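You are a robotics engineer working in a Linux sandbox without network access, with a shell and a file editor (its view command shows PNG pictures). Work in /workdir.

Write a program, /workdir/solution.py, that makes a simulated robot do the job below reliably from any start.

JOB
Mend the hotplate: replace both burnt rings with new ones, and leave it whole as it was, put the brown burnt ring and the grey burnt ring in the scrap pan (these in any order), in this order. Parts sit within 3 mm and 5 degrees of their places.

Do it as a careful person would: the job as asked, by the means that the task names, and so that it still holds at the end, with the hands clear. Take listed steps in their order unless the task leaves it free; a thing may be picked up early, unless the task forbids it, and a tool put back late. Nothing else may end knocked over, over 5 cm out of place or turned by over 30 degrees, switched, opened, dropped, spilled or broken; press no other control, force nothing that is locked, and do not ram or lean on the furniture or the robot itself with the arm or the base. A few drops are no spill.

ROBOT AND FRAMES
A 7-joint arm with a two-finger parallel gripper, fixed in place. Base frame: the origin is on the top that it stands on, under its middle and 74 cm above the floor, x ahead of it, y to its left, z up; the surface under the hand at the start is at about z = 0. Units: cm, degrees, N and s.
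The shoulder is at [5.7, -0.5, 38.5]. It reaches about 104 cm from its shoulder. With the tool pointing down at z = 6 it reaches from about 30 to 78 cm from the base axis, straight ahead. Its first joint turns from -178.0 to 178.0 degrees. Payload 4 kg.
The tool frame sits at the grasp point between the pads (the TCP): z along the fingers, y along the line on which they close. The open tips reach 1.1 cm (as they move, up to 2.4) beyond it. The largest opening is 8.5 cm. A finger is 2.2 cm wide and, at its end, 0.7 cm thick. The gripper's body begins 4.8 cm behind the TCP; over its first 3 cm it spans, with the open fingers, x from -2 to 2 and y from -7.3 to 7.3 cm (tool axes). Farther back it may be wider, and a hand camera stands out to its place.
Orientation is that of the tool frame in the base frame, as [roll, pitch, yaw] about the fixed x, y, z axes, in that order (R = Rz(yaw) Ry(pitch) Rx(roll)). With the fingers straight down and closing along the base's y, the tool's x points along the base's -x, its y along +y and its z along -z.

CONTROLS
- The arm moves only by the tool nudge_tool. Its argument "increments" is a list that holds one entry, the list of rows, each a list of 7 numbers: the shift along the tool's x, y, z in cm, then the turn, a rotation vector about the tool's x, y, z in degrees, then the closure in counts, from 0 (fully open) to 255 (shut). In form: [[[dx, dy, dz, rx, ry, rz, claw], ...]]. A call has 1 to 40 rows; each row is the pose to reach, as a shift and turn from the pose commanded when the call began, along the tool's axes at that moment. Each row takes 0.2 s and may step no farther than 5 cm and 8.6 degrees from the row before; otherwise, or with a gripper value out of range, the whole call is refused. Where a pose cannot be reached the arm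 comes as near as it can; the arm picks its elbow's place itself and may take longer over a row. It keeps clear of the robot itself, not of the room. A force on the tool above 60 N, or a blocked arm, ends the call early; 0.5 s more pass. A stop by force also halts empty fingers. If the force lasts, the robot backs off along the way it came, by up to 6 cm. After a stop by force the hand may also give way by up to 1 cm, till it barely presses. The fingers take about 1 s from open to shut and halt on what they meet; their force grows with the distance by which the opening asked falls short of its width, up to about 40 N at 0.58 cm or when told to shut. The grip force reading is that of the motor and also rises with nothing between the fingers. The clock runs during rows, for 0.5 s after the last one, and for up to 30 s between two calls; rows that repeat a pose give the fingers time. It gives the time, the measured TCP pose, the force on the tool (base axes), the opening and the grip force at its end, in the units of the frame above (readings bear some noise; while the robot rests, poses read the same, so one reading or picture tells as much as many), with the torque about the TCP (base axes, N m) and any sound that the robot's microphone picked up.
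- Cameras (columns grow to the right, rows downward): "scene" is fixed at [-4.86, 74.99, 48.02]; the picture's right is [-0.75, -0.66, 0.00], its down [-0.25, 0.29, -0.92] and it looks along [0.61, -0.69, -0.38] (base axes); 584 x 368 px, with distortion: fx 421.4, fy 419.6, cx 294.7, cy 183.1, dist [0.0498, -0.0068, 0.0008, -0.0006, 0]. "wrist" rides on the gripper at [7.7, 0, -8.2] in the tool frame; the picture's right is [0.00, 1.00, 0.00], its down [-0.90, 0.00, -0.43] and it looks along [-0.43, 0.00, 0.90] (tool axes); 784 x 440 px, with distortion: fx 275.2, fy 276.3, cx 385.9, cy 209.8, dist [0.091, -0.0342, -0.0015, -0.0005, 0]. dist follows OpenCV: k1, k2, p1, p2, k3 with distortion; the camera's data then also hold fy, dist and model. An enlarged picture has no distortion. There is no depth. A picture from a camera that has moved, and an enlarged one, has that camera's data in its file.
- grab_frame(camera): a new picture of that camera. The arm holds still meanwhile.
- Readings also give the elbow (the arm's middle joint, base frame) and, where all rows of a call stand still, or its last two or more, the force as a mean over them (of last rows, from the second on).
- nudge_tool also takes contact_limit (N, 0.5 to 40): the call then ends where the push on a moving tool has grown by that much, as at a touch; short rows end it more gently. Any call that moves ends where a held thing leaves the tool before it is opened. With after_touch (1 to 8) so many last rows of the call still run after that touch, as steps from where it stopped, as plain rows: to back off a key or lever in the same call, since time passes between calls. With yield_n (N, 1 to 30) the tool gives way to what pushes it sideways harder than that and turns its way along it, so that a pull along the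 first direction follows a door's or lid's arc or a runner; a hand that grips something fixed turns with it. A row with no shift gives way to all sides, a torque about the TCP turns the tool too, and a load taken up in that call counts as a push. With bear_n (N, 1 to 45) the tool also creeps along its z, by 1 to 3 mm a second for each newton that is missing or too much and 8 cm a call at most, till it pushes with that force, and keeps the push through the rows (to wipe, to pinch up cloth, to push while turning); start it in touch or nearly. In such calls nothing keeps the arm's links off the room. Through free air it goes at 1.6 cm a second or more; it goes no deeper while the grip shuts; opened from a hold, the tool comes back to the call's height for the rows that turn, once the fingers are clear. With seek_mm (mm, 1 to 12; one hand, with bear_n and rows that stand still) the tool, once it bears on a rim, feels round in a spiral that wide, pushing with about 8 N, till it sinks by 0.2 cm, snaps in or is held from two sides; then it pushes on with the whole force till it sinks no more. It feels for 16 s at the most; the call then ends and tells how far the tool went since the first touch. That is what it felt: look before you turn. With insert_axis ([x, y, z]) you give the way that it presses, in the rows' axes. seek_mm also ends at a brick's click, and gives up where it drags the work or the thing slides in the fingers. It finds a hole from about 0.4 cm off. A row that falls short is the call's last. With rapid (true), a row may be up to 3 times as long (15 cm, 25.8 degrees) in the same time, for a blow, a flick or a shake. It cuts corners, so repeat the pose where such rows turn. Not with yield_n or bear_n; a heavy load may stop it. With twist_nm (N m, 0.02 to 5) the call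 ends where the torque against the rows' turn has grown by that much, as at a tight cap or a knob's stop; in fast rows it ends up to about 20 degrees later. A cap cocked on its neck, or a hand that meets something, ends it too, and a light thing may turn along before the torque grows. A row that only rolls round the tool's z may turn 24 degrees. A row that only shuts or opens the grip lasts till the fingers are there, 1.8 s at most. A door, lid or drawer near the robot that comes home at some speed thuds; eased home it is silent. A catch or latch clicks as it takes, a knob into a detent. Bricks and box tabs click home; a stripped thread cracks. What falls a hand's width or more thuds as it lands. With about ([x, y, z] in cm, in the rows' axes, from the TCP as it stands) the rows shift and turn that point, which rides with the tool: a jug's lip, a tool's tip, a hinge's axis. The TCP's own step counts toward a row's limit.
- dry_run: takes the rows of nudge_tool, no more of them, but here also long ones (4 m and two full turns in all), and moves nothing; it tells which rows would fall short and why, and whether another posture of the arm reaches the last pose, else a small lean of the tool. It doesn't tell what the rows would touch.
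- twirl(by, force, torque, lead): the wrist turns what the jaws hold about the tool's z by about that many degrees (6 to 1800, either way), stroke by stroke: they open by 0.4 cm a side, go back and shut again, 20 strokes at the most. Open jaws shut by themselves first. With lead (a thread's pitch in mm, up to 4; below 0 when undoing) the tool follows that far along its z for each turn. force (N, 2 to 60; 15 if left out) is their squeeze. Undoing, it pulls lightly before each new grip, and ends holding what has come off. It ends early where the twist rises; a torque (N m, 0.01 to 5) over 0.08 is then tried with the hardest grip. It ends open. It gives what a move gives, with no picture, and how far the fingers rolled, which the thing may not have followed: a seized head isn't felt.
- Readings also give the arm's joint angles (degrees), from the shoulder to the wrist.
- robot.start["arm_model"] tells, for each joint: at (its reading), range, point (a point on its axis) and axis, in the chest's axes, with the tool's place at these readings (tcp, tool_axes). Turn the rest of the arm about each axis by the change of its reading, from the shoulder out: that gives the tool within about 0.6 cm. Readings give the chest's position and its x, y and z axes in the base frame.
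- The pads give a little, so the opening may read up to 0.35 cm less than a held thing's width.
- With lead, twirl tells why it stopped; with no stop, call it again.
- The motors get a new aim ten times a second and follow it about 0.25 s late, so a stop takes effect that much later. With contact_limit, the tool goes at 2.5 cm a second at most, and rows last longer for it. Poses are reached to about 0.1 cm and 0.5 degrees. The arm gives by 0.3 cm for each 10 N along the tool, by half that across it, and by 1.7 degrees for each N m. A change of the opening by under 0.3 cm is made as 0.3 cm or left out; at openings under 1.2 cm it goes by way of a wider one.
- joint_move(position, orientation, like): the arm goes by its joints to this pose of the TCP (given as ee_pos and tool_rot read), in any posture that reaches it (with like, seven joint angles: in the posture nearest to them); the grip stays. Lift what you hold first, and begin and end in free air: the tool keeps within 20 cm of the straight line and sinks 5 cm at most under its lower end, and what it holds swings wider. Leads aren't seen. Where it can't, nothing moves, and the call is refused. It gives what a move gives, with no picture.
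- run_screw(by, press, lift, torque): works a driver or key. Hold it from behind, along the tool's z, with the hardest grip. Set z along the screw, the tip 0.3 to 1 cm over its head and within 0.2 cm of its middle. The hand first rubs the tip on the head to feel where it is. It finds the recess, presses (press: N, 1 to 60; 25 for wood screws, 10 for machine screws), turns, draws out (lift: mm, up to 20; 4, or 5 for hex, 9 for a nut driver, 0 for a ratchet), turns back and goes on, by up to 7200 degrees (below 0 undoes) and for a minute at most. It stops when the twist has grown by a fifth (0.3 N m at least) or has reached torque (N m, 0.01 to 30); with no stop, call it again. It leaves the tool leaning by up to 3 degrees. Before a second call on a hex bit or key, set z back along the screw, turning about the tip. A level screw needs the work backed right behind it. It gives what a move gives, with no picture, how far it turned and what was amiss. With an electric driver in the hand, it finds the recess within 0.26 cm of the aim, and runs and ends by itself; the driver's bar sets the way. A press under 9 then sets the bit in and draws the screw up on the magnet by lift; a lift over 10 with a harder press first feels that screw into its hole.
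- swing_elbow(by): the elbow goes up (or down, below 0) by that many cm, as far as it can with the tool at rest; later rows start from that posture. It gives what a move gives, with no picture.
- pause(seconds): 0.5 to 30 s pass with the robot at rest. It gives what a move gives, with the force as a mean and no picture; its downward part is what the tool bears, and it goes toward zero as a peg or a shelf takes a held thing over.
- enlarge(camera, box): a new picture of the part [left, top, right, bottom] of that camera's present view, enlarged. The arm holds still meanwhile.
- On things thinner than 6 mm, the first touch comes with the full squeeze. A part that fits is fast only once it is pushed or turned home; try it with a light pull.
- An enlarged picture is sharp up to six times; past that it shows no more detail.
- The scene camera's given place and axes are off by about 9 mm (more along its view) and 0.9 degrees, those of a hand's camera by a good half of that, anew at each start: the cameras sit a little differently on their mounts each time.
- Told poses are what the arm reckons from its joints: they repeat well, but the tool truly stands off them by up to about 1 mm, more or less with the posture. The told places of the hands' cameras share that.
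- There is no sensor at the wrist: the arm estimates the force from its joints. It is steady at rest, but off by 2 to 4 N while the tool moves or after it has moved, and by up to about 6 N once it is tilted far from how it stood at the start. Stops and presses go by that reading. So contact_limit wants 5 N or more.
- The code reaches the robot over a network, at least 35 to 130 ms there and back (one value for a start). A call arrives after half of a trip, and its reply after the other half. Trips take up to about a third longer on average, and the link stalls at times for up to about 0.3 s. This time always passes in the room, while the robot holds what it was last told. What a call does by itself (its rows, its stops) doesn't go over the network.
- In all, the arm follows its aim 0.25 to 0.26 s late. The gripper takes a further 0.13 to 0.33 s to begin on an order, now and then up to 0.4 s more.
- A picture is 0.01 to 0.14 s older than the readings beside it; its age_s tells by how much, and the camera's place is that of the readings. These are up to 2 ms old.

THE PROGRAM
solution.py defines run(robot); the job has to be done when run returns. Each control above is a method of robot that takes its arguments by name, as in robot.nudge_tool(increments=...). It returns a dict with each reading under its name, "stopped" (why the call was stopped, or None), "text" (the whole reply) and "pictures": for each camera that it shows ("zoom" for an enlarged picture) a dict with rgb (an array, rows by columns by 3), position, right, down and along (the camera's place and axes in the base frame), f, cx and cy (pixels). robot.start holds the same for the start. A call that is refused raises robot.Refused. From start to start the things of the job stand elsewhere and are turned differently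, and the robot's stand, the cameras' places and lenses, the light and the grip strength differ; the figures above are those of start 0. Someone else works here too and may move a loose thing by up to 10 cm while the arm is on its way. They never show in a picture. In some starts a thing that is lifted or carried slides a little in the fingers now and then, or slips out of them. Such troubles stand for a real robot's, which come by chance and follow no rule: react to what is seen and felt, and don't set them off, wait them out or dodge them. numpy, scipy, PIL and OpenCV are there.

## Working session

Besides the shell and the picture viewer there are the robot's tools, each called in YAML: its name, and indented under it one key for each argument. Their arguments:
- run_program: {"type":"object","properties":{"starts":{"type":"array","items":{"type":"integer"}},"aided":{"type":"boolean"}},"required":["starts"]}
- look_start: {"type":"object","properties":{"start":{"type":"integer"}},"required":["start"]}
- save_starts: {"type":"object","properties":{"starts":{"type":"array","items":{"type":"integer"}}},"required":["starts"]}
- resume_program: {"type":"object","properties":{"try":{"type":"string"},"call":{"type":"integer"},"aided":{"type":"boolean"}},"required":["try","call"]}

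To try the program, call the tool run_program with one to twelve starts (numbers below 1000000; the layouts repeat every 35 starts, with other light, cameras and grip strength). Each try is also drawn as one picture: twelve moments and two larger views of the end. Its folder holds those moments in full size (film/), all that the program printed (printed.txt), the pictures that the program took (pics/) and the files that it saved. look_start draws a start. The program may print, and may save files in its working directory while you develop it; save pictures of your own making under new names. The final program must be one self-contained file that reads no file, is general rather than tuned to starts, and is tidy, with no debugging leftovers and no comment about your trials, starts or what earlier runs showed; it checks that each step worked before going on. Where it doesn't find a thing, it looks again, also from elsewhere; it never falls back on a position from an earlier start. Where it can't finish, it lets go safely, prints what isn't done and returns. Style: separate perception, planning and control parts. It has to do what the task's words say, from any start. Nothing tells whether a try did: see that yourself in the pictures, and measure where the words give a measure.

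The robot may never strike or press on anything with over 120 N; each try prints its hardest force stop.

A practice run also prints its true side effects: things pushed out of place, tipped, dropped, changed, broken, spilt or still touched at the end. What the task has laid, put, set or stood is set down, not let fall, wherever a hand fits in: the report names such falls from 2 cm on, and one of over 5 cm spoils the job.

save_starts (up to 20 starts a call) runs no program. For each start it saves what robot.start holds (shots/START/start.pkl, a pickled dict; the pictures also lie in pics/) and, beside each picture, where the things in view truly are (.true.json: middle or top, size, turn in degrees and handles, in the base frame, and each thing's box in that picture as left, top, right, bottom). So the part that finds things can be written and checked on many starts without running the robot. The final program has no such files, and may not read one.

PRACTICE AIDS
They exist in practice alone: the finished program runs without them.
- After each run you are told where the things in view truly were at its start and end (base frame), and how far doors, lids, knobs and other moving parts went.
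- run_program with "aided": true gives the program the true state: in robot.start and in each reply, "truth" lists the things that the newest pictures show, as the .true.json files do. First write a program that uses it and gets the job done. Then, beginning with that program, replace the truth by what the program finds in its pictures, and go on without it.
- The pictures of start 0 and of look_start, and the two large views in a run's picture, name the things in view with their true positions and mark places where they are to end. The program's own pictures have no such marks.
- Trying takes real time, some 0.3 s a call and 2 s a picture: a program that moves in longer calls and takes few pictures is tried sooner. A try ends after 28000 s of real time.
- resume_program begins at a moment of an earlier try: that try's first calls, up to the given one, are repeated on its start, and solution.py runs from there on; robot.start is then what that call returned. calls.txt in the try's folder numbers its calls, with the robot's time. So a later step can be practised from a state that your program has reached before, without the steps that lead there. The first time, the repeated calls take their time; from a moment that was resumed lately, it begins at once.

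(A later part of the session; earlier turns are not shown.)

```bash
cd /workdir && ls && wc -l src/*.py dev/tail.py && cat src/00_head.py src/10_shapes.py
```

```text
__pycache__
build.sh
dev
pics
runs
shots
solution.py
src
start0
tab.py
   159 src/00_head.py
   222 src/10_shapes.py
   194 src/20_fit.py
   292 src/30_find.py
   545 src/40_plan.py
   182 src/50_control.py
   171 src/60_scout.py
   208 src/70_job.py
    98 dev/tail.py
  2071 total
"""Mend a two-burner hotplate, then put its burnt rings in the scrap pan.

Each burner is a stack of ring, cap and grate.  Burner by burner, the grate is
rested crosswise on its neighbour, the cap in a corner of the tray and the burnt
ring on the bench; a new ring goes on with its notch round the igniter, and cap
and grate go back.  When the hotplate is whole, the burnt rings go into the pan.

Parts: geometry, shapes, perception, planning, control, the job.
Units: cm, degrees, N.  Poses are 4 x 4 matrices in the robot's base frame.
"""
import functools
import itertools
from collections import namedtuple

import cv2
import numpy as np
from scipy.optimize import least_squares
from scipy.spatial.transform import Rotation

# ----------------------------------------------------------------------------
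# Geometry
# ----------------------------------------------------------------------------

X, Y, Z = np.eye(3)


def pose(place=(0, 0, 0), yaw=0.0, axes=None):
    """A pose from a place and either a turn about z or a rotation matrix."""
    result = np.eye(4)
    c, s = np.cos(np.radians(yaw)), np.sin(np.radians(yaw))
    result[:3, :3] = [[c, -s, 0], [s, c, 0], [0, 0, 1]] if axes is None else axes
    result[:3, 3] = place
    return result


def twist(step):
    """A pose from a shift and a rotation vector, six numbers in all."""
    turn = cv2.Rodrigues(np.radians(np.asarray(step[3:], float)))[0]
    return pose(step[:3], axes=turn)


def untwist(frame):
    return np.r_[frame[:3, 3], Rotation.from_matrix(frame[:3, :3]).as_rotvec(degrees=True)]


def inverse(frame):
    return pose(-frame[:3, :3].T @ frame[:3, 3], axes=frame[:3, :3].T)


def mapped(frame, points):
    return np.asarray(points, float) @ frame[:3, :3].T + frame[:3, 3]


def shifted(frame, by):
    return pose(frame[:3, 3] + by, axes=frame[:3, :3])


def at_height(frame, z):
    return pose([frame[0, 3], frame[1, 3], z], axes=frame[:3, :3])


def yaw_of(frame):
    return np.degrees(np.arctan2(frame[1, 0], frame[0, 0]))


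def tilt_of(frame):
    return np.degrees(np.arccos(np.clip(frame[2, 2], -1, 1)))


def wrap(angle, period=360.0):
    return (angle + period / 2) % period - period / 2


def apart(a, b):
    """The level distance between two poses."""
    return float(np.linalg.norm(a[:2, 3] - b[:2, 3]))


def unit(vectors):
    return vectors / (np.linalg.norm(vectors, axis=-1, keepdims=True) + 1e-12)


def heading(angles):
    a = np.radians(angles)
    return np.stack([np.cos(a), np.sin(a), np.zeros_like(a)], axis=-1)


def hand_pose(place, yaw, lean=0.0):
    """The tool pointing down, its camera side towards yaw, its fingers leaning that way."""
    return pose(place, yaw) @ twist([0, 0, 0, 0, -lean, 0]) @ np.diag([1.0, -1, -1, 1])


def hand_yaw(tool):
    """The direction of the hand's camera side, whatever its lean."""
    return np.degrees(np.arctan2(tool[0, 1], -tool[1, 1]))


def is_near(a, b, shift, turn):
    miss = untwist(inverse(a) @ b)
    return np.linalg.norm(miss[:3]) < shift and np.linalg.norm(miss[3:]) < turn


class Solid:
    """A box, or an upright cylinder (a tube, given a bore), in its own frame."""

    def __init__(self, frame, half, is_round=False, bore=0.0):
        self.frame, self.half = frame, np.asarray(half, float)
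        self.is_round, self.bore = is_round, bore

    @classmethod
    def box(cls, low, high):
        low, high = np.minimum(low, high), np.maximum(low, high)
        return cls(pose((low + high) / 2), (high - low) / 2)

    @classmethod
    def cylinder(cls, radius, low, high, at=(0, 0), bore=0.0):
        return cls(pose([*at, (low + high) / 2]), [radius, radius, (high - low) / 2], True, bore)

    def moved(self, frame):
        return Solid(frame @ self.frame, self.half, self.is_round, self.bore)

    def local(self, points):
        return (points - self.frame[:3, 3]) @ self.frame[:3, :3]

    def distance(self, points):
        """Signed distance of the points from the surface."""
        p = self.local(points)
        if self.is_round:
            radius = np.hypot(p[..., 0], p[..., 1])
            side = radius - self.half[0]
            if self.bore:
                side = np.maximum(side, self.bore - radius)
            over = np.stack([side, np.abs(p[..., 2]) - self.half[2]], axis=-1)
        else:
            over = np.abs(p) - self.half
        return np.linalg.norm(np.maximum(over, 0), axis=-1) + np.minimum(over.max(axis=-1), 0)

    def hides(self, points, eye):
        """Whether the solid lies between each point and the eye."""
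        p = self.local(points)
        ray = self.local(eye) - p
        ray[np.abs(ray) < 1e-9] = 1e-9
        a, b = (-self.half - p) / ray, (self.half - p) / ray
        enter = np.maximum(np.minimum(a, b).max(axis=1), 0)
        leave = np.minimum(np.maximum(a, b).min(axis=1), 1)
        hit = leave > enter
        if self.is_round:
            def radius(t):
                return np.linalg.norm(p[:, :2] + t[:, None] * ray[:, :2], axis=1)
            nearest = -(p[:, :2] * ray[:, :2]).sum(1) / (ray[:, :2] ** 2).sum(1)
            hit &= radius(np.minimum(np.maximum(nearest, enter), leave)) < self.half[0]
            hit &= np.maximum(radius(enter), radius(leave)) > self.bore
        return hit


def placed(solids, frame):
    return [solid.moved(frame) for solid in solids]


# ----------------------------------------------------------------------------
# Shapes of the parts, the hotplate and the hand
# ----------------------------------------------------------------------------
# The hotplate's frame lies on the bench midway between the burners, with x to
# its front and y along it.  A part's frame lies in the middle of its underside;
# a ring's x points to its notch.

BURNER_OFFSETS = (-10.0, 10.0)
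BODY_LOW, BODY_HIGH, INLET = (-11.0, -20.0, 0.0), (11.0, 20.0, 8.5), 2.0
TRAY_Z, LIP_Z, TRAY_HALF = 8.5, 9.12, 8.2
SEAT_RADIUS, SEAT_Z, BOSS_RADIUS, BOSS_Z = 3.1, 9.9, 1.6, 10.6
IGNITER_X, IGNITER_RADIUS, IGNITER_Z = 2.65, 0.27, 11.1
RING_RADIUS, RING_BORE, RING_HEIGHT = 2.71, 1.70, 1.6
NOTCH_X, NOTCH_HALF = 2.16, 0.54
CAP_RADIUS, CAP_SPIGOT, CAP_HEIGHT = 2.9, 0.6, 1.5
CAP_SEAT_Z = SEAT_Z + RING_HEIGHT - CAP_SPIGOT
GRATE_HALF, GRATE_HEIGHT, FRAME_TOP, BAR_WIDTH, BAR_HEIGHT = 8.0, 5.5, 5.1, 0.72, 0.8
SPOKE_START, SPOKE_WIDTH, SPOKE_HEIGHT, LEG_WIDTH = 1.25, 0.7, 1.2, 0.8
STACKED_Z = TRAY_Z + 0.9
PAN_HALF, PAN_HEIGHT, PAN_FLOOR, PAN_WALL = (8.0, 5.5), 3.0, 0.4, 0.3
TALLEST = 36.0
CAMERA_PLACE, CAMERA_AIM = (7.7, 0.0, -8.2), (-0.35, 0.0, 0.94)

DARK, ANY, BRIGHT = 1, 0, -1

# An edge in a cross-section: its corners (outwards, upwards), of which a camera sees the one that
# stands out farthest; how the inside looks against the outside; and how exact a mark it is.
Edge = namedtuple("Edge", "corners shade trust", defaults=(1.0,))


def wall_edges(low, high, shade, chamfer):
    """The outline of an upright wall with chamfers, and the rim of the face on top of it."""
    outline = Edge([(-chamfer, high), (0, high - chamfer), (0, low + chamfer), (-chamfer, low)], shade)
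    if shade == DARK:
        return [outline, Edge([(-chamfer, high)], BRIGHT, 0.6)]
    return [outline, Edge([(-chamfer / 2, high - chamfer / 2)], ANY, 0.4)]


class Shape:
    """Edges to look for, swept along rows of numbered spots, and the solids of the body."""

    def __init__(self):
        self.sweeps, self.solids, self.spots = [], [], 0

    def sweep(self, places, outside, edges):
        spots = self.spots + np.arange(len(places))
        self.spots += len(places)
        for edge in edges:
            corners = np.asarray(edge.corners, float)
            points = places[:, None] + outside[:, None] * corners[:, :1] + Z * corners[:, 1:]
            self.sweeps.append((points, np.cross(Z, outside), outside, spots, edge))

    def line(self, middle, length, outside, edges, spacing=0.5):
        count = max(int(length / spacing + 0.37), 2)
        steps = length * ((np.arange(count) + 0.5) / count - 0.5)
        self.sweep(middle + np.outer(steps, np.cross(Z, outside)), np.tile(outside, (count, 1)), edges)

    def circle(self, radius, sign, edges, gap=0.0, step=5.0):
        angles = np.arange(-180 + step / 2, 180, step)
        radial = heading(angles[np.abs(angles) >= gap])
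        self.sweep(radial * radius, sign * radial, edges)

    def bar(self, middle, length, across, width, low, high):
        for out in (across, -across):
            self.line(middle + width / 2 * out, length - 0.6, out, wall_edges(low, high, DARK, 0.08))
        half = width / 2 * across + length / 2 * np.cross(Z, across)
        self.solids.append(Solid.box(middle - half + low * Z, middle + half + high * Z))

    def add(self, other, frame):
        turn = frame[:3, :3].T
        self.sweeps += [(mapped(frame, points), along @ turn, outside @ turn, spots + self.spots, edge)
                        for points, along, outside, spots, edge in other.sweeps]
        self.solids += placed(other.solids, frame)
        self.spots += other.spots

    def outline(self, eye):
        """Points, directions, outward directions, spots, shades and trust of the edges as seen."""
        rows = []
        for points, along, outside, spots, edge in self.sweeps:
            outward = unit(np.cross(along, points.mean(axis=1) - eye))
            outward *= np.where((outward * outside).sum(axis=1) < 0, -1, 1)[:, None]
            pick = (points * outward[:, None]).sum(axis=2).argmax(axis=1)
            rows.append((points[np.arange(len(pick)), pick], along, outward, spots,
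                         np.full(len(pick), edge.shade), np.full(len(pick), edge.trust)))
        return [np.concatenate(column) for column in zip(*rows)]


def fourfold(quarter):
    shape = Shape()
    for yaw in range(0, 360, 90):
        shape.add(quarter, pose(yaw=yaw))
    return shape


def grate_shape():
    quarter, middle = Shape(), GRATE_HALF - BAR_WIDTH / 2
    quarter.bar(middle * X, 2 * GRATE_HALF, X, BAR_WIDTH, FRAME_TOP - BAR_HEIGHT, FRAME_TOP)
    quarter.bar((SPOKE_START + middle) / 2 * X, middle - SPOKE_START, Y, SPOKE_WIDTH,
                GRATE_HEIGHT - SPOKE_HEIGHT, GRATE_HEIGHT)
    quarter.solids.append(Solid(pose([middle, middle, (FRAME_TOP - BAR_HEIGHT) / 2]),
                                [LEG_WIDTH / 2, LEG_WIDTH / 2, (FRAME_TOP - BAR_HEIGHT) / 2]))
    return fourfold(quarter)


def cap_shape():
    shape = Shape()
    shape.circle(CAP_RADIUS, 1, wall_edges(CAP_SPIGOT, CAP_HEIGHT, DARK, 0.05))
    shape.solids.append(Solid.cylinder(CAP_RADIUS, CAP_SPIGOT, CAP_HEIGHT))
    return shape


def ring_shape(notched=True):
    shape, wall = Shape(), wall_edges(0, RING_HEIGHT, ANY, 0.1)
    shape.circle(RING_RADIUS, 1, wall, gap=15 * notched)
    shape.circle(RING_BORE, -1, wall, step=3.6)
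    if notched:
        rim = [Edge([(0, RING_HEIGHT)], ANY)]
        shape.line(NOTCH_X * X, 0.8, X, rim, spacing=0.1)
        for out in (Y, -Y):
            shape.line((NOTCH_X + 0.23) * X - NOTCH_HALF * out, 0.3, out, rim, spacing=0.04)
    return shape


def hotplate_shape():
    """The whole hotplate: its bright body, the lips of its trays and the grates in them."""
    shape, lip = Shape(), Shape()
    lip.line(TRAY_HALF * X, 2 * TRAY_HALF - 1, X, [Edge([(0, LIP_Z)], DARK)])
    for y in BURNER_OFFSETS:
        shape.add(fourfold(lip), pose([0, y, 0]))
        shape.add(grate_shape(), pose([0, y, TRAY_Z]))
        shape.solids.append(Solid.cylinder(CAP_RADIUS, TRAY_Z, CAP_SEAT_Z + CAP_HEIGHT, (0, y)))
    for out in (X, Y, -X, -Y):
        shape.line(BODY_HIGH * out, 2 * abs(np.cross(Z, out) @ BODY_HIGH) - 2, out,
                   [Edge([(-0.15, TRAY_Z)], BRIGHT, 0.2)], spacing=0.25)
    return shape


def pan_shape():
    """The pan's outline and walls."""
    shape = Shape()
    for along, across, length, width in ((X, Y, *PAN_HALF), (Y, X, *PAN_HALF[::-1])):
        for out in (across, -across):
            shape.line(width * out, 2 * length - 2.4, out, [Edge([(0, 0.2), (0, PAN_HEIGHT)], ANY)])
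            shape.line((width - PAN_WALL) * out, 2 * length - 2.4, -out,
                       [Edge([(0, PAN_HEIGHT)], ANY), Edge([(0, PAN_FLOOR)], DARK, 0.3)])
            shape.solids.append(Solid.box(width * out - length * along, (width - PAN_WALL) * out
                                          + length * along + PAN_HEIGHT * Z))
    return shape


def hotplate_solids():
    """Body, knobs, lips and burners, and a guard for the leaflet and the board behind them."""
    solids = [Solid.box(BODY_LOW - INLET * X, BODY_HIGH),
              Solid(twist([-22.5, 0, 12.5, 0, -25, 0]), [2.0, 45.0, 15.0]),
              Solid.box([-60, -70, 0], [-44, 70, TALLEST])]
    for y in BURNER_OFFSETS:
        lip = [Solid.box([TRAY_HALF, -TRAY_HALF - 0.5, TRAY_Z], [TRAY_HALF + 0.5, TRAY_HALF, LIP_Z])]
        for yaw in range(0, 360, 90):
            solids += placed(lip, pose([0, y, 0], yaw))
        solids += [Solid.box([BODY_HIGH[0], y - 1.8, 2.7], [BODY_HIGH[0] + 1.1, y + 1.8, 6.3]),
                   Solid.box([BODY_HIGH[0], y - 0.7, 2.7], [BODY_HIGH[0] + 2.8, y + 0.7, 6.3]),
                   Solid.cylinder(SEAT_RADIUS, TRAY_Z, SEAT_Z, (0, y)),
                   Solid.cylinder(BOSS_RADIUS, SEAT_Z, BOSS_Z, (0, y)),
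                   Solid.cylinder(IGNITER_RADIUS, SEAT_Z, IGNITER_Z, (IGNITER_X, y))]
    return solids


def stand_solids():
    """The robot's foot, plate, post and column."""
    return [Solid.cylinder(10.5, 0, 6.5), Solid.box([-10, -16, 6], [12.3, 20, 10.3]),
            Solid.cylinder(3.2, 10, 130, (-5.5, 14.5)), Solid.cylinder(5.5, 10, 45, (6, 0))]


def tip_depth(opening):
    """How far the finger tips reach beyond the grasp point; they swing on 5.7 cm links."""
    return np.sqrt(5.715 ** 2 - (opening / 2 - 0.6) ** 2) - 3.3


def finger_solids(opening):
    """Pads, finger backs and the links that carry them, in the tool's frame."""
    def link(start, end, half_width):
        start, end = np.array([0, *start]), np.array([0, *end])
        along = unit(end - start)
        return Solid(pose((start + end) / 2, axes=np.array([X, np.cross(along, X), along]).T),
                     [half_width, 0.6, np.linalg.norm(end - start) / 2 + 0.5])

    tip, pad = tip_depth(opening), opening / 2
    knuckle = (5.6 + 0.6 * min(opening / 5, 1), -6.4 - 0.27 * opening)
    finger = [Solid.box([-1.1, pad, tip - 1.0], [1.1, pad + 0.9, tip]),
              Solid.box([-1.1, pad, tip - 3.8], [1.1, pad + 1.5, tip - 1.0]),
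              Solid.box([-1.4, pad, tip - 5.6], [1.4, pad + 2.6, tip - 3.8]),
              link((1.3, -7.75), (pad + 0.75, tip - 4.45), 2.0),
              link(knuckle, (pad + 2.55, tip - 5.1), 1.4), link((3.0, -8.35), knuckle, 1.4)]
    return finger + placed(finger, pose(yaw=180))


def hand_solids(opening):
    """Fingers, palm, wrist and camera in the tool's frame."""
    return finger_solids(opening) + [
        Solid.box([-2.0, -3.8, -9.0], [2.0, 3.8, -6.2]),
        Solid.cylinder(4.0, -24.0, -7.0), Solid.cylinder(5.5, -36.0, -24.0),
        Solid.box([-5.5, -2.0, -11.5], [-3.0, 2.0, -6.0]),
        Solid.box([3.0, -1.7, -11.5], [10.4, 1.7, -6.4]),
        Solid.box([3.0, -4.7, -15.5], [7.8, 4.7, -11.5])]


# A way to hold a part: how far beside its middle, the opening of the fingers on it and on the way
# to it, the height of the finger tips over its underside, and the leans that the hand may have.
Hold = namedtuple("Hold", "offset width opening tip leans")
Kind = namedtuple("Kind", "name shape solids radius height holds")

ANY_LEAN = (0, 10, 20, 30, 38, 45, 52, 58, -10, -20, -30, -36)
RING_HOLDS = [Hold(0, 5.2, 7.0, 0.3, ANY_LEAN)] + [Hold(side, 1.3, 2.6, 0.3, (0,)) for side in (-2, 2)]
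RING_SOLIDS = [Solid.cylinder(RING_RADIUS, 0, RING_HEIGHT, bore=RING_BORE)]
NEW_RING = Kind("new ring", ring_shape(), RING_SOLIDS, RING_RADIUS, RING_HEIGHT, RING_HOLDS)
BURNT_RING = NEW_RING._replace(name="burnt ring", shape=ring_shape(False))
CAP = Kind("cap", cap_shape(), cap_shape().solids, CAP_RADIUS, CAP_HEIGHT,
           [Hold(0, 5.8, 7.4, 0.3, ANY_LEAN)])
GRATE = Kind("grate", grate_shape(), grate_shape().solids, 11.3, GRATE_HEIGHT,
             [Hold(0, 3.17, 5.5, 4.35, (0,))])
PAN, HOTPLATE = pan_shape(), hotplate_shape()
```

```bash
cd /workdir && cat src/40_plan.py
```

```text
# ----------------------------------------------------------------------------
# Planning: what stands where
# ----------------------------------------------------------------------------

BURNERS = (0, 1)
SEAT_HEIGHTS = {BURNT_RING.name: SEAT_Z, NEW_RING.name: SEAT_Z, CAP.name: CAP_SEAT_Z,
                GRATE.name: TRAY_Z}


class Part:
    """A loose part: its pose when last known, and the burner that it belongs to, if any.

    It is astray while its pose is unknown, and fallen till it has been set down again.
    """

    def __init__(self, kind, frame, burner=None):
        self.kind, self.pose, self.burner = kind, frame, burner
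        self.astray = self.fallen = False

    @property
    def middle(self):
        return mapped(self.pose, self.kind.height / 2 * Z)


class Layout:
    """All that is known to stand on the bench."""

    def __init__(self):
        self.hotplate, self.pan, self.parts = None, None, []

    def of(self, *kinds):
        return [part for part in self.parts if any(part.kind is kind for kind in kinds)]

    def others(self, part):
        return [other for other in self.parts if other is not part and not other.astray]

    def solids(self, without=None, pan=True):
        if self.hotplate is None:
            return stand_solids() + [Solid.box([-150, -150, 0], [150, 150, TALLEST])]
        solids = stand_solids() + placed(hotplate_solids(), self.hotplate)
        if pan and self.pan is not None:
            solids += placed(PAN.solids, self.pan)
        for part in self.others(without):
            solids += placed(part.kind.solids, part.pose)
        return solids

    def seat(self, burner, kind):
        """Where a part of that kind belongs on a burner."""
        return self.hotplate @ pose([0, BURNER_OFFSETS[burner], SEAT_HEIGHTS[kind.name]])

    def burner_at(self, frame):
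        """The burner on whose half of the hotplate a place lies, or None."""
        x, y, z = mapped(inverse(self.hotplate), frame[:3, 3])
        on_top = abs(x) < BODY_HIGH[0] + 1 and abs(y) < BODY_HIGH[1] + 1 and z > TRAY_Z - 2
        return int(y > 0) if on_top else None

    def is_seat(self, kind, frame):
        """Whether a part of that kind would sit right on a burner at that pose."""
        burner, turn = self.burner_at(frame), 4.0 if kind is NEW_RING or kind is GRATE else 181
        return (burner is not None and tilt_of(frame) < 4
                and is_near(frame, self.seat(burner, kind), 0.33, turn))

    def is_seated(self, part):
        return (self.is_seat(part.kind, part.pose) and not part.fallen and not part.astray
                and part.burner in (None, self.burner_at(part.pose)))

    def seated(self, burner, kind):
        """The part of a kind that sits in its place on a burner, or None."""
        return next((part for part in self.of(kind)
                     if self.burner_at(part.pose) == burner and self.is_seated(part)), None)

    def in_pan(self, frame):
        x, y, z = mapped(inverse(self.pan), frame[:3, 3])
        return abs(x) < PAN_HALF[0] - 2 and abs(y) < PAN_HALF[1] - 2 and z < 1.5

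    def levels(self, kind, frame):
        """The heights at which a part may lie flat near a place."""
        if self.burner_at(frame) is None:
            return [PAN_FLOOR if self.in_pan(frame) else 0.0]
        if kind is GRATE:
            return [TRAY_Z, STACKED_Z]
        return [TRAY_Z, SEAT_HEIGHTS[kind.name]]

    def lanes(self, start, end):
        """Points to carry a small part by, so that it could hardly fall onto a grate; best first."""
        ends = mapped(inverse(self.hotplate), [start[:3, 3], end[:3, 3]])
        front = [mapped(self.hotplate, [BODY_HIGH[0] + 5.5, y, 0]) for y in np.clip(ends[:, 1], -22, 22)]

        def cost(via):
            points = polyline([start[:3, 3], *via, end[:3, 3]], 60) * [1, 1, 0]
            over = sum(np.abs(mapped(inverse(at_height(grate.pose, 0)), points)).max(axis=1)
                       < GRATE_HALF + 2.5 for grate in self.of(GRATE)) > 0
            return np.linalg.norm(np.diff(points, axis=0), axis=1).sum() * (1 + 4 * over.mean())

        options = sorted(([], front[:1], front[1:], front), key=cost)
        return list(itertools.takewhile(len, options))


# ----------------------------------------------------------------------------
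# Planning: room and reach
# ----------------------------------------------------------------------------

FULL_OPENING, RELEASE_GAP = 8.5, 0.8
HOVER, BACK_OFF = 3.8, 5.0
ROOMY, TIGHT = 0.08, 0.03


def surface_points(solids, spacing):
    rows = []
    for solid in solids:
        ticks = [np.linspace(-h, h, max(int(np.ceil(2 * h / spacing)) + 1, 2)) for h in solid.half]
        if solid.is_round:
            rim = solid.half[0] * heading(np.linspace(0, 360, 3 * len(ticks[0]), endpoint=False))
            points = np.concatenate([rim + z * Z for z in ticks[2]])
        else:
            points = np.array(list(itertools.product(*ticks)))
            points = points[np.isclose(np.abs(points), solid.half).any(axis=1)]
        rows.append(mapped(solid.frame, points))
    return np.concatenate(rows)


def meets(kind, frame, other):
    """Whether a part would meet another as it is lowered to a pose or lifted from it."""
    points = surface_points(placed(kind.solids, frame), 0.6)
    points = np.concatenate([points + rise * Z for rise in np.arange(0.5, HOVER, 0.8)])
    return any(solid.distance(points).min() < 0.25 for solid in placed(other.kind.solids, other.pose))


class Body:
    """Points that move with the tool, each with the gap that it has to keep."""

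    def __init__(self, points, gaps):
        self.points, self.gaps = points, gaps

    def holding(self, kind, grip):
        points = surface_points(placed(kind.solids, grip), 0.6)
        return Body(np.vstack([self.points, points]), np.r_[self.gaps, np.full(len(points), 0.5)])

    def clearance(self, tool, solids):
        """By how much the body keeps its gaps from the bench and the solids, up to 3 cm."""
        points = mapped(tool, self.points)
        least = min((points[:, 2] - self.gaps).min(), 3.0)
        low, high = points.min(axis=0) - 4, points.max(axis=0) + 4
        for solid in solids:
            extent = np.abs(solid.frame[:3, :3]) @ solid.half
            if least > -1 and ((solid.frame[:3, 3] + extent > low)
                               & (solid.frame[:3, 3] - extent < high)).all():
                near = (np.abs(points - solid.frame[:3, 3]) < extent + 4).all(axis=1)
                if near.any():
                    least = min(least, (solid.distance(points[near]) - self.gaps[near]).min())
        return least


@functools.lru_cache(maxsize=None)
def hand_body(opening, margin=ROOMY):
    """The hand; the gap that it keeps grows by the margin for each cm from the finger tips."""
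    points = np.concatenate([surface_points([solid], 0.4 if solid.frame[2, 3] > -2 else 1.5)
                             for solid in hand_solids(opening)])
    return Body(points, np.clip(margin * (tip_depth(opening) - points[:, 2]), 0, 1.5) + 0.12)


class Reach:
    """A quick measure of how well the arm reaches a pose, from the lengths of its links."""

    def __init__(self, start):
        model = start["arm_model"]
        points = np.array(model["point"]) + start["chest position"]
        self.shoulder = np.r_[points[0, :2], points[1, 2]]
        upper, lower = (np.linalg.norm(points[i] - points[i + 2]) for i in (1, 3))
        self.hand = np.linalg.norm(np.array(model["point"][5]) - model["tcp"])
        self.near, self.far = (np.sqrt(upper ** 2 + lower ** 2 + 2 * upper * lower * np.cos(bend))
                               for bend in np.radians(model["range"][3][::-1]))

    def wrist(self, tool):
        return tool[:3, 3] - self.hand * tool[:3, 2] - self.shoulder

    def bearing(self, tool):
        x, y, _ = self.wrist(tool)
        return np.degrees(np.arctan2(y, x))

    def roll(self, tool):
        """About the last joint's angle, near 0 with the camera on the side away from the robot."""
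        return wrap(hand_yaw(tool) - self.bearing(tool) - 20)

    def strain(self, *tools):
        """0 for easy poses, more near the arm's limits, infinite beyond them."""
        worst = 0.0
        for tool in tools:
            wrist = self.wrist(tool)
            span, roll = np.linalg.norm(wrist), abs(self.roll(tool))
            slack = min(span - self.near, self.far - span, np.linalg.norm(wrist[:2]) - 18)
            if slack < 0.8 or roll > 155:
                return np.inf
            worst = max(worst, max(4 - slack, 0) + max(roll - 100, 0) / 25)
        return worst


def hover_over(tool):
    return shifted(tool, HOVER * Z)


def stand_off(tool):
    """Where the empty hand comes from and goes to: up a little, then back along its fingers."""
    return shifted(tool, HOVER * Z - BACK_OFF * tool[:3, 2])


# ----------------------------------------------------------------------------
# Planning: viewpoints and paths
# ----------------------------------------------------------------------------

def viewpoints(target, distance, reach, solids, now):
    """Tool poses from which the hand's camera sees a place well, each from a new side."""
    options, used = [], []
    for yaw, lean, farther in itertools.product(hand_yaw(now) + np.arange(0, 360, 30),
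                                                (0, 15, 30, 45, -15, -30), (1.0, 1.5)):
        tool = hand_pose(target, yaw, lean)
        tool = shifted(tool, -farther * distance * tool[:3, 2])
        aim = mapped(tool, CAMERA_PLACE + (farther * distance + 9) * unit(np.array(CAMERA_AIM)))
        tool = shifted(tool, (target - aim) * [1, 1, 0])
        turn = abs(reach.roll(tool) - reach.roll(now))
        options.append((reach.strain(tool) + abs(lean - 15) / 15 + turn / 90 + 3 * farther, tool))
    around = np.vstack([target, target + 3 * heading(np.arange(0, 360, 60))])
    for cost, tool in sorted(options, key=lambda option: option[0]):
        eye = mapped(tool, CAMERA_PLACE)
        if (np.isfinite(cost) and all(abs(wrap(hand_yaw(tool) - yaw)) > 50 for yaw in used)
                and hand_body(FULL_OPENING).clearance(tool, solids) > 1.5
                and not any(solid.hides(around, eye).any() for solid in solids
                            if solid.half.min() > 1.5 and solid.distance(around).min() > 0.3)):
            used.append(hand_yaw(tool))
            yield tool


def polyline(corners, count):
    """Evenly spaced points along a line through the corners, both ends among them."""
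    corners = np.array(corners)
    along = np.r_[0, np.cumsum(np.linalg.norm(np.diff(corners, axis=0), axis=1) + 1e-9)]
    return np.stack([np.interp(np.linspace(0, along[-1], count + 1), along, column)
                     for column in corners.T], axis=1)


def round_base(start, end, reach):
    """Points on the arc about the robot that leads from one pose to another."""
    ends = np.array([start[:2, 3], end[:2, 3]]) - reach.shoulder[:2]
    bearings = np.linspace(*np.degrees(np.arctan2(ends[:, 1], ends[:, 0])), 7)
    radii = np.linspace(*np.linalg.norm(ends, axis=1), 7)
    return list(reach.shoulder + radii[1:-1, None] * heading(bearings[1:-1]))


def sweep(start, end, reach, via=()):
    """Poses at small steps from one tool pose to another, turning the way that the wrist can."""
    turn = reach.roll(end) - reach.roll(start) + reach.bearing(end) - reach.bearing(start)
    if abs(wrap(turn)) < 20:
        turn = wrap(turn)
    rest = untwist(inverse(start) @ pose(yaw=-turn) @ end)[3:]
    corners = np.array([start[:3, 3], *via, end[:3, 3]])
    count = 1 + int(max(np.linalg.norm(np.diff(corners[:, :2], axis=0), axis=1).sum() / 0.5,
                        np.linalg.norm(corners[-1] - corners[0]) / 0.5,
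                        np.hypot(abs(turn) + abs(rest[2]), np.linalg.norm(rest[:2]))))
    places = np.c_[polyline(corners[:, :2], count), np.linspace(start[2, 3], end[2, 3], count + 1)]
    return [pose(place, axes=(pose(yaw=t * turn) @ start @ twist(np.r_[0, 0, 0, t * rest]))[:3, :3])
            for t, place in zip(np.linspace(0, 1, count + 1)[1:], places[1:])]


def routes(start, end, body, solids, reach, lanes=()):
    """Paths that keep clear of everything, each with legs up, across and down.

    They run along the lanes, straight or round the robot, as low as can be and then higher.
    """
    gap = min(1.0, body.clearance(start, solids) - 0.1, body.clearance(end, solids) - 0.1)
    low, high = sorted((start[2, 3], end[2, 3]))
    vias = [*lanes, []] + [round_base(start, end, reach)] * (apart(start, end) > 12)
    for rises in ((low - high, 0, 1.2, 2.5, 4, 6, 8, 11), (14, 19, 25, 32)):
        for via in vias:
            for height in high + np.array(rises):
                up, down = (at_height(tool, max(height, tool[2, 3])) for tool in (start, end))
                legs = [sweep(start, up, reach)] if height > start[2, 3] + 0.01 else []
                legs += [sweep(up, down, reach, via)]
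                legs += [sweep(down, end, reach)] if height > end[2, 3] + 0.01 else []
                path = sum(legs, [])
                middle = len(path) // 2
                if all(body.clearance(tool, solids) > gap for tool in path[middle::-3] + path[middle::3]):
                    yield legs
                    break


# ----------------------------------------------------------------------------
# Planning: grasps and places
# ----------------------------------------------------------------------------

# A hold on a part, the part's pose in the tool's frame, and the opening on the way in.
Grasp = namedtuple("Grasp", "hold grip opening")


def grasp_poses(kind, frame):
    """Holds and tool poses that would grip a part, each with a cost for its awkwardness.

    A grate is gripped in the angles between its spokes, which centres it.  A round part is
    gripped across its middle, from any side and with the hand leaning as need be; where there is
    no room for that, a ring is gripped by its wall.  The pads keep off a new ring's notch.
    """
    for hold in kind.holds:
        depth = tip_depth(hold.width)
        if kind is GRATE:
            for yaw, higher in itertools.product(range(45, 360, 90), (0, 0.2, 0.42)):
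                yield 5 * higher, hold, frame @ hand_pose((hold.tip + higher + depth) * Z, yaw)
            continue
        foot = mapped(frame, 0.8 * Z) - 0.8 * Z
        for turn, lean, higher in itertools.product(range(0, 360, 15), hold.leans, (0, 0.5)):
            yaw, sine = yaw_of(frame) + turn, np.sin(np.radians(lean))
            tool = hand_pose(foot + 0.8 * sine * heading(yaw) + hold.offset * heading(yaw + 90)
                             + (hold.tip + higher + 1.1 * abs(sine)) * Z, yaw, lean)
            cost = abs(lean) / 12 + 6 * higher + 2.5 * abs(hold.offset)
            if kind is NEW_RING:
                cost += 1.5 * np.sin(np.radians(turn)) ** 4 + 3 * (abs(wrap(turn - 90, 180)) == 15)
            if tilt_of(frame) > 4:
                cost += 30 * abs(tool[:3, 1] @ frame[:3, 2])
            yield cost, hold, shifted(tool, -depth * tool[:3, 2])


def squared(grip, hold):
    """A part's pose in the tool's frame once the pads have centred and squared it."""
    axis = unit(grip[:3, 2] * [1, 0, 1])
    turn = twist(np.r_[0, 0, 0, np.degrees(np.cross(grip[:3, 2], axis))])
    return pose([grip[0, 3], hold.offset, grip[2, 3]], axes=(turn @ grip)[:3, :3])


def any_turn(places):
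    """Goals for a round part whose turn does not matter."""
    return [(cost, frame @ pose(yaw=yaw)) for cost, frame in places for yaw in range(0, 360, 15)]


class Planner:
    """Chooses how to move one part among all the rest; goals are poses with their costs."""

    def __init__(self, layout, reach, part, margin=ROOMY):
        self.layout, self.reach, self.part, self.kind = layout, reach, part, part.kind
        self.solids, self.margin, self.known = layout.solids(without=part), margin, {}

    def has_room(self, tool, opening):
        """Whether the hand, open that far, can come to a pose and leave it."""
        key = (opening, *np.rint(20 * tool[:3]).astype(int).flat)
            body = hand_body(opening, self.margin)
            self.known[key] = all(body.clearance(at, self.solids) >= 0 for at in (
                tool, hover_over(tool), shifted(tool, HOVER / 2 * Z), stand_off(tool)))

    def placings(self, hold, grip, goals, now):
        """The goals at which the part, held that way, can be let go; handiest first."""
        reach, options = self.reach, []
        for cost, goal in goals:
            tool = goal @ inverse(grip)
            cost += reach.strain(tool, stand_off(tool)) + abs(reach.roll(tool) - reach.roll(now)) / 180
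            if np.isfinite(cost):
                options.append((cost, goal, tool))
        for cost, goal, tool in sorted(options, key=lambda option: option[0]):
            if self.has_room(tool, hold.width + RELEASE_GAP):
                yield cost, goal

    def transfers(self, start, goals, now):
        """Grasps that fit the part at a pose and at one of the goals, with it; handiest first."""
        reach, picks, ready = self.reach, [], []
        for cost, hold, tool in grasp_poses(self.kind, start) if goals else ():
            cost += reach.strain(tool, stand_off(tool)) + abs(reach.roll(tool) - reach.roll(now)) / 270
            if np.isfinite(cost):
                picks.append((cost, hold, tool))
        for cost, hold, tool in sorted(picks, key=lambda pick: pick[0]) + [(np.inf, None, None)]:
            ready.sort(key=lambda option: option[0])
            while ready and ready[0][0] <= cost + 0.5:
                yield ready.pop(0)[1:]
            if tool is not None and self.has_room(tool, hold.width + RELEASE_GAP):
                grip, wide = inverse(tool) @ start, self.has_room(tool, hold.opening)
                grasp = Grasp(hold, grip, hold.opening if wide else hold.width + RELEASE_GAP)
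                for more, goal in itertools.islice(
                        self.placings(hold, squared(grip, hold), goals, tool), 1):
                    ready.append((cost + more + 0.5 * (not wide), grasp, goal))

    def stopovers(self, places, onward, now):
        """For one place after another, the poses there from which the part can go on to a goal."""
        for cost, place in places:
            goals = any_turn([(cost, place)])
            if self.kind is not BURNT_RING:
                back = self.transfers(onward[0][1], goals, now)
                yield [(0.1 * k, goal) for k, (_, goal) in enumerate(itertools.islice(back, 12))]
            elif any(self.transfers(place, onward, now)):
                yield goals

    def is_free(self, frame):
        """Whether a place is another than the part's own, and clear of the other parts."""
        return apart(frame, self.part.pose) > 1 and not any(
            meets(self.kind, frame, other) for other in self.layout.others(self.part))

    def tray_places(self, burner):
        """Where a cap can rest: in the corners of its tray, best the outer ones."""
        outward, middle = np.sign(BURNER_OFFSETS[burner]), self.layout.seat(burner, GRATE)
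        places = [(1.5 * (side != outward) + 0.3 * (front < 0) + 0.3 * (x < y),
                   middle @ pose([front * x, side * y, 0]))
                  for front in (-1, 1) for side in (-1, 1) for x, y in ((5.0, 3.8), (3.8, 5.0))]
        return [(cost, frame) for cost, frame in places if self.is_free(frame)]

    def bench_places(self, bound_for, is_bench):
        """Free places on the bench round the hotplate, well apart, best near the part's next one."""
        layout, reach, options = self.layout, self.reach, []
        taken = [other.pose for other in layout.others(self.part) if layout.burner_at(other.pose) is None]
        for x, y in itertools.product(np.arange(-8, 18, 2.5), np.arange(-40, 41, 2.5)):
            frame = layout.hotplate @ pose([x, y, 0])
            middle = mapped(frame, 2 * Z)
            room = min(solid.distance(middle) for solid in self.solids) - self.kind.radius
            strain = reach.strain(stand_off(hand_pose(middle, reach.bearing(frame), 10)))
            if (room > 2.2 and np.isfinite(strain) and not layout.in_pan(frame)
                    and apart(at_height(frame, 0), self.part.pose) > 2
                    and all(apart(frame, other) > 9.5 for other in taken)):
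                options.append((apart(frame, self.part.pose) / 60 + apart(frame, bound_for) / 15 + strain
                                + max(6 - room, 0) / 3 + 4 * (1 - is_bench(frame)), frame))
        places = []
        for cost, frame in sorted(options, key=lambda option: option[0]):
            if all(apart(frame, other) > 3 for _, other in places):
                places.append((cost, frame))
        return places[:16]

    def pan_places(self):
        """Places in the pan that are clear of what lies there; the far end is filled first."""
        layout, robot, places = self.layout, pose(self.reach.shoulder), []
        others = [other.pose for other in layout.others(self.part) if layout.in_pan(other.pose)]
        for x, y in itertools.product(np.arange(-4.5, 4.6, 0.75), (0, -1.7, 1.7)):
            frame = layout.pan @ pose([x, y, PAN_FLOOR])
            if others:
                gap = min(apart(frame, other) for other in others) - 2 * RING_RADIUS
                if gap > 0.4:
                    places.append((abs(gap - 1.2) + abs(y), frame))
            elif abs(x) > 2:
                nearer = apart(frame, robot) < apart(layout.pan, robot)
                places.append((abs(abs(x) - 3) + abs(y) + 3 * nearer, frame))
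        return places


# ----------------------------------------------------------------------------
# Planning: which move is due
# ----------------------------------------------------------------------------

# A part and its goals; failing these, it rests on the bench on its way to the onward ones.
Move = namedtuple("Move", "part goals onward")


class Agenda:
    """Tells from the layout alone what is to be moved next, so that any mishap is made good."""

    def __init__(self, layout, reach):
        self.layout, self.reach = layout, reach

    def open_burner(self):
        """The first burner that still lacks its new ring or its cap, or None."""
        return next((burner for burner in BURNERS
                     if not all(self.layout.seated(burner, kind) for kind in (NEW_RING, CAP))), None)

    def final_goals(self, part):
        layout = self.layout
        if part.kind is BURNT_RING:
            return any_turn(Planner(layout, self.reach, part).pan_places())
        if part.burner is not None:
            return [(0.0, layout.seat(part.burner, part.kind))]
        return [(0.0, layout.seat(burner, NEW_RING)) for burner in BURNERS
                if layout.seated(burner, NEW_RING) in (None, part)][:1]

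    def stack_goals(self, grate):
        """Where a grate can rest: crosswise on its neighbour."""
        below = at_height(self.layout.seat(1 - grate.burner, GRATE), STACKED_Z)
        return [(0.0, below @ pose(yaw=yaw)) for yaw in (-45, 45)]

    def onto_goal(self, part):
        goals = self.final_goals(part)
        return Move(part, goals, [] if part.kind is GRATE else goals)

    def aside(self, part):
        """A cap goes into a corner of its open tray, any other small part to the bench."""
        burner, goals = self.layout.burner_at(part.pose), []
        if part.kind is CAP and burner == part.burner == self.open_burner() and not self.uncover(burner):
            goals = any_turn(Planner(self.layout, self.reach, part).tray_places(burner))
        return Move(part, goals, self.final_goals(part))

    def loose_grates(self):
        """The grates that are not in their places, the upper one first."""
        return sorted((grate for grate in self.layout.of(GRATE) if not self.layout.is_seated(grate)),
                      key=lambda grate: -grate.middle[2])

    def uncover(self, burner):
        """The next move towards having a burner's grate on the other one; None once it is there."""
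        if not self.layout.seated(1 - burner, GRATE):
            return self.onto_goal(self.loose_grates()[0])
        grate = self.layout.of(GRATE)[burner]
        goals = self.stack_goals(grate)
        if any(is_near(grate.pose, goal, 1.5, 10) for _, goal in goals):
            return None
        return Move(grate, goals, [])

    def obstacle_move(self, move):
        """The move that has to come before another, or None."""
        layout, part = self.layout, move.part
        goal = [frame for _, frame in move.goals[:1] if layout.burner_at(frame) is not None]
        for frame in [part.pose] + goal if part.kind is not GRATE else []:
            burner = layout.burner_at(frame)
            if burner is not None and frame[2, 3] < TRAY_Z + 4 and self.uncover(burner):
                return self.uncover(burner)
        for other in sorted(layout.others(part), key=lambda other: -other.middle[2]):
            frames = goal + [part.pose] * bool(other.middle[2] > part.middle[2] + 0.3)
            if other.kind is not GRATE and any(meets(part.kind, frame, other) for frame in frames):
                return self.aside(other)
        return None

    def cleared(self, move):
        for _ in range(4):
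            earlier = self.obstacle_move(move)
            if earlier is None:
                break
            move = earlier
        return move

    def mending(self):
        """The moves, of which one is due to mend the hotplate; none once it is whole."""
        layout, burner = self.layout, self.open_burner()
        for part in sorted(layout.of(BURNT_RING, NEW_RING, CAP), key=lambda part: -part.middle[2]):
            at, seated = layout.burner_at(part.pose), layout.is_seated(part)
            if at is not None and (part.kind is BURNT_RING if at == burner else not seated):
                return [self.cleared(self.aside(part))]
        if burner is None:
            parts = self.loose_grates()[:1]
        elif layout.seated(burner, NEW_RING):
            parts = [layout.of(CAP)[burner]]
        else:
            parts = sorted((ring for ring in layout.of(NEW_RING) if not layout.is_seated(ring)),
                           key=lambda ring: apart(ring.pose, layout.seat(burner, NEW_RING)))
        return [self.cleared(self.onto_goal(part)) for part in parts]

    def unscrapped(self):
        """The burnt rings that have not been set down in the pan, the nearer one first."""
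        layout = self.layout
        return sorted((ring for ring in layout.of(BURNT_RING)
                       if ring.fallen or not layout.in_pan(ring.pose)),
                      key=lambda ring: apart(ring.pose, layout.pan))

    def scrapping(self):
        """The moves, of which one is due to finish the whole job; none once it is done."""
        return self.mending() or [self.cleared(self.onto_goal(ring)) for ring in self.unscrapped()]
```

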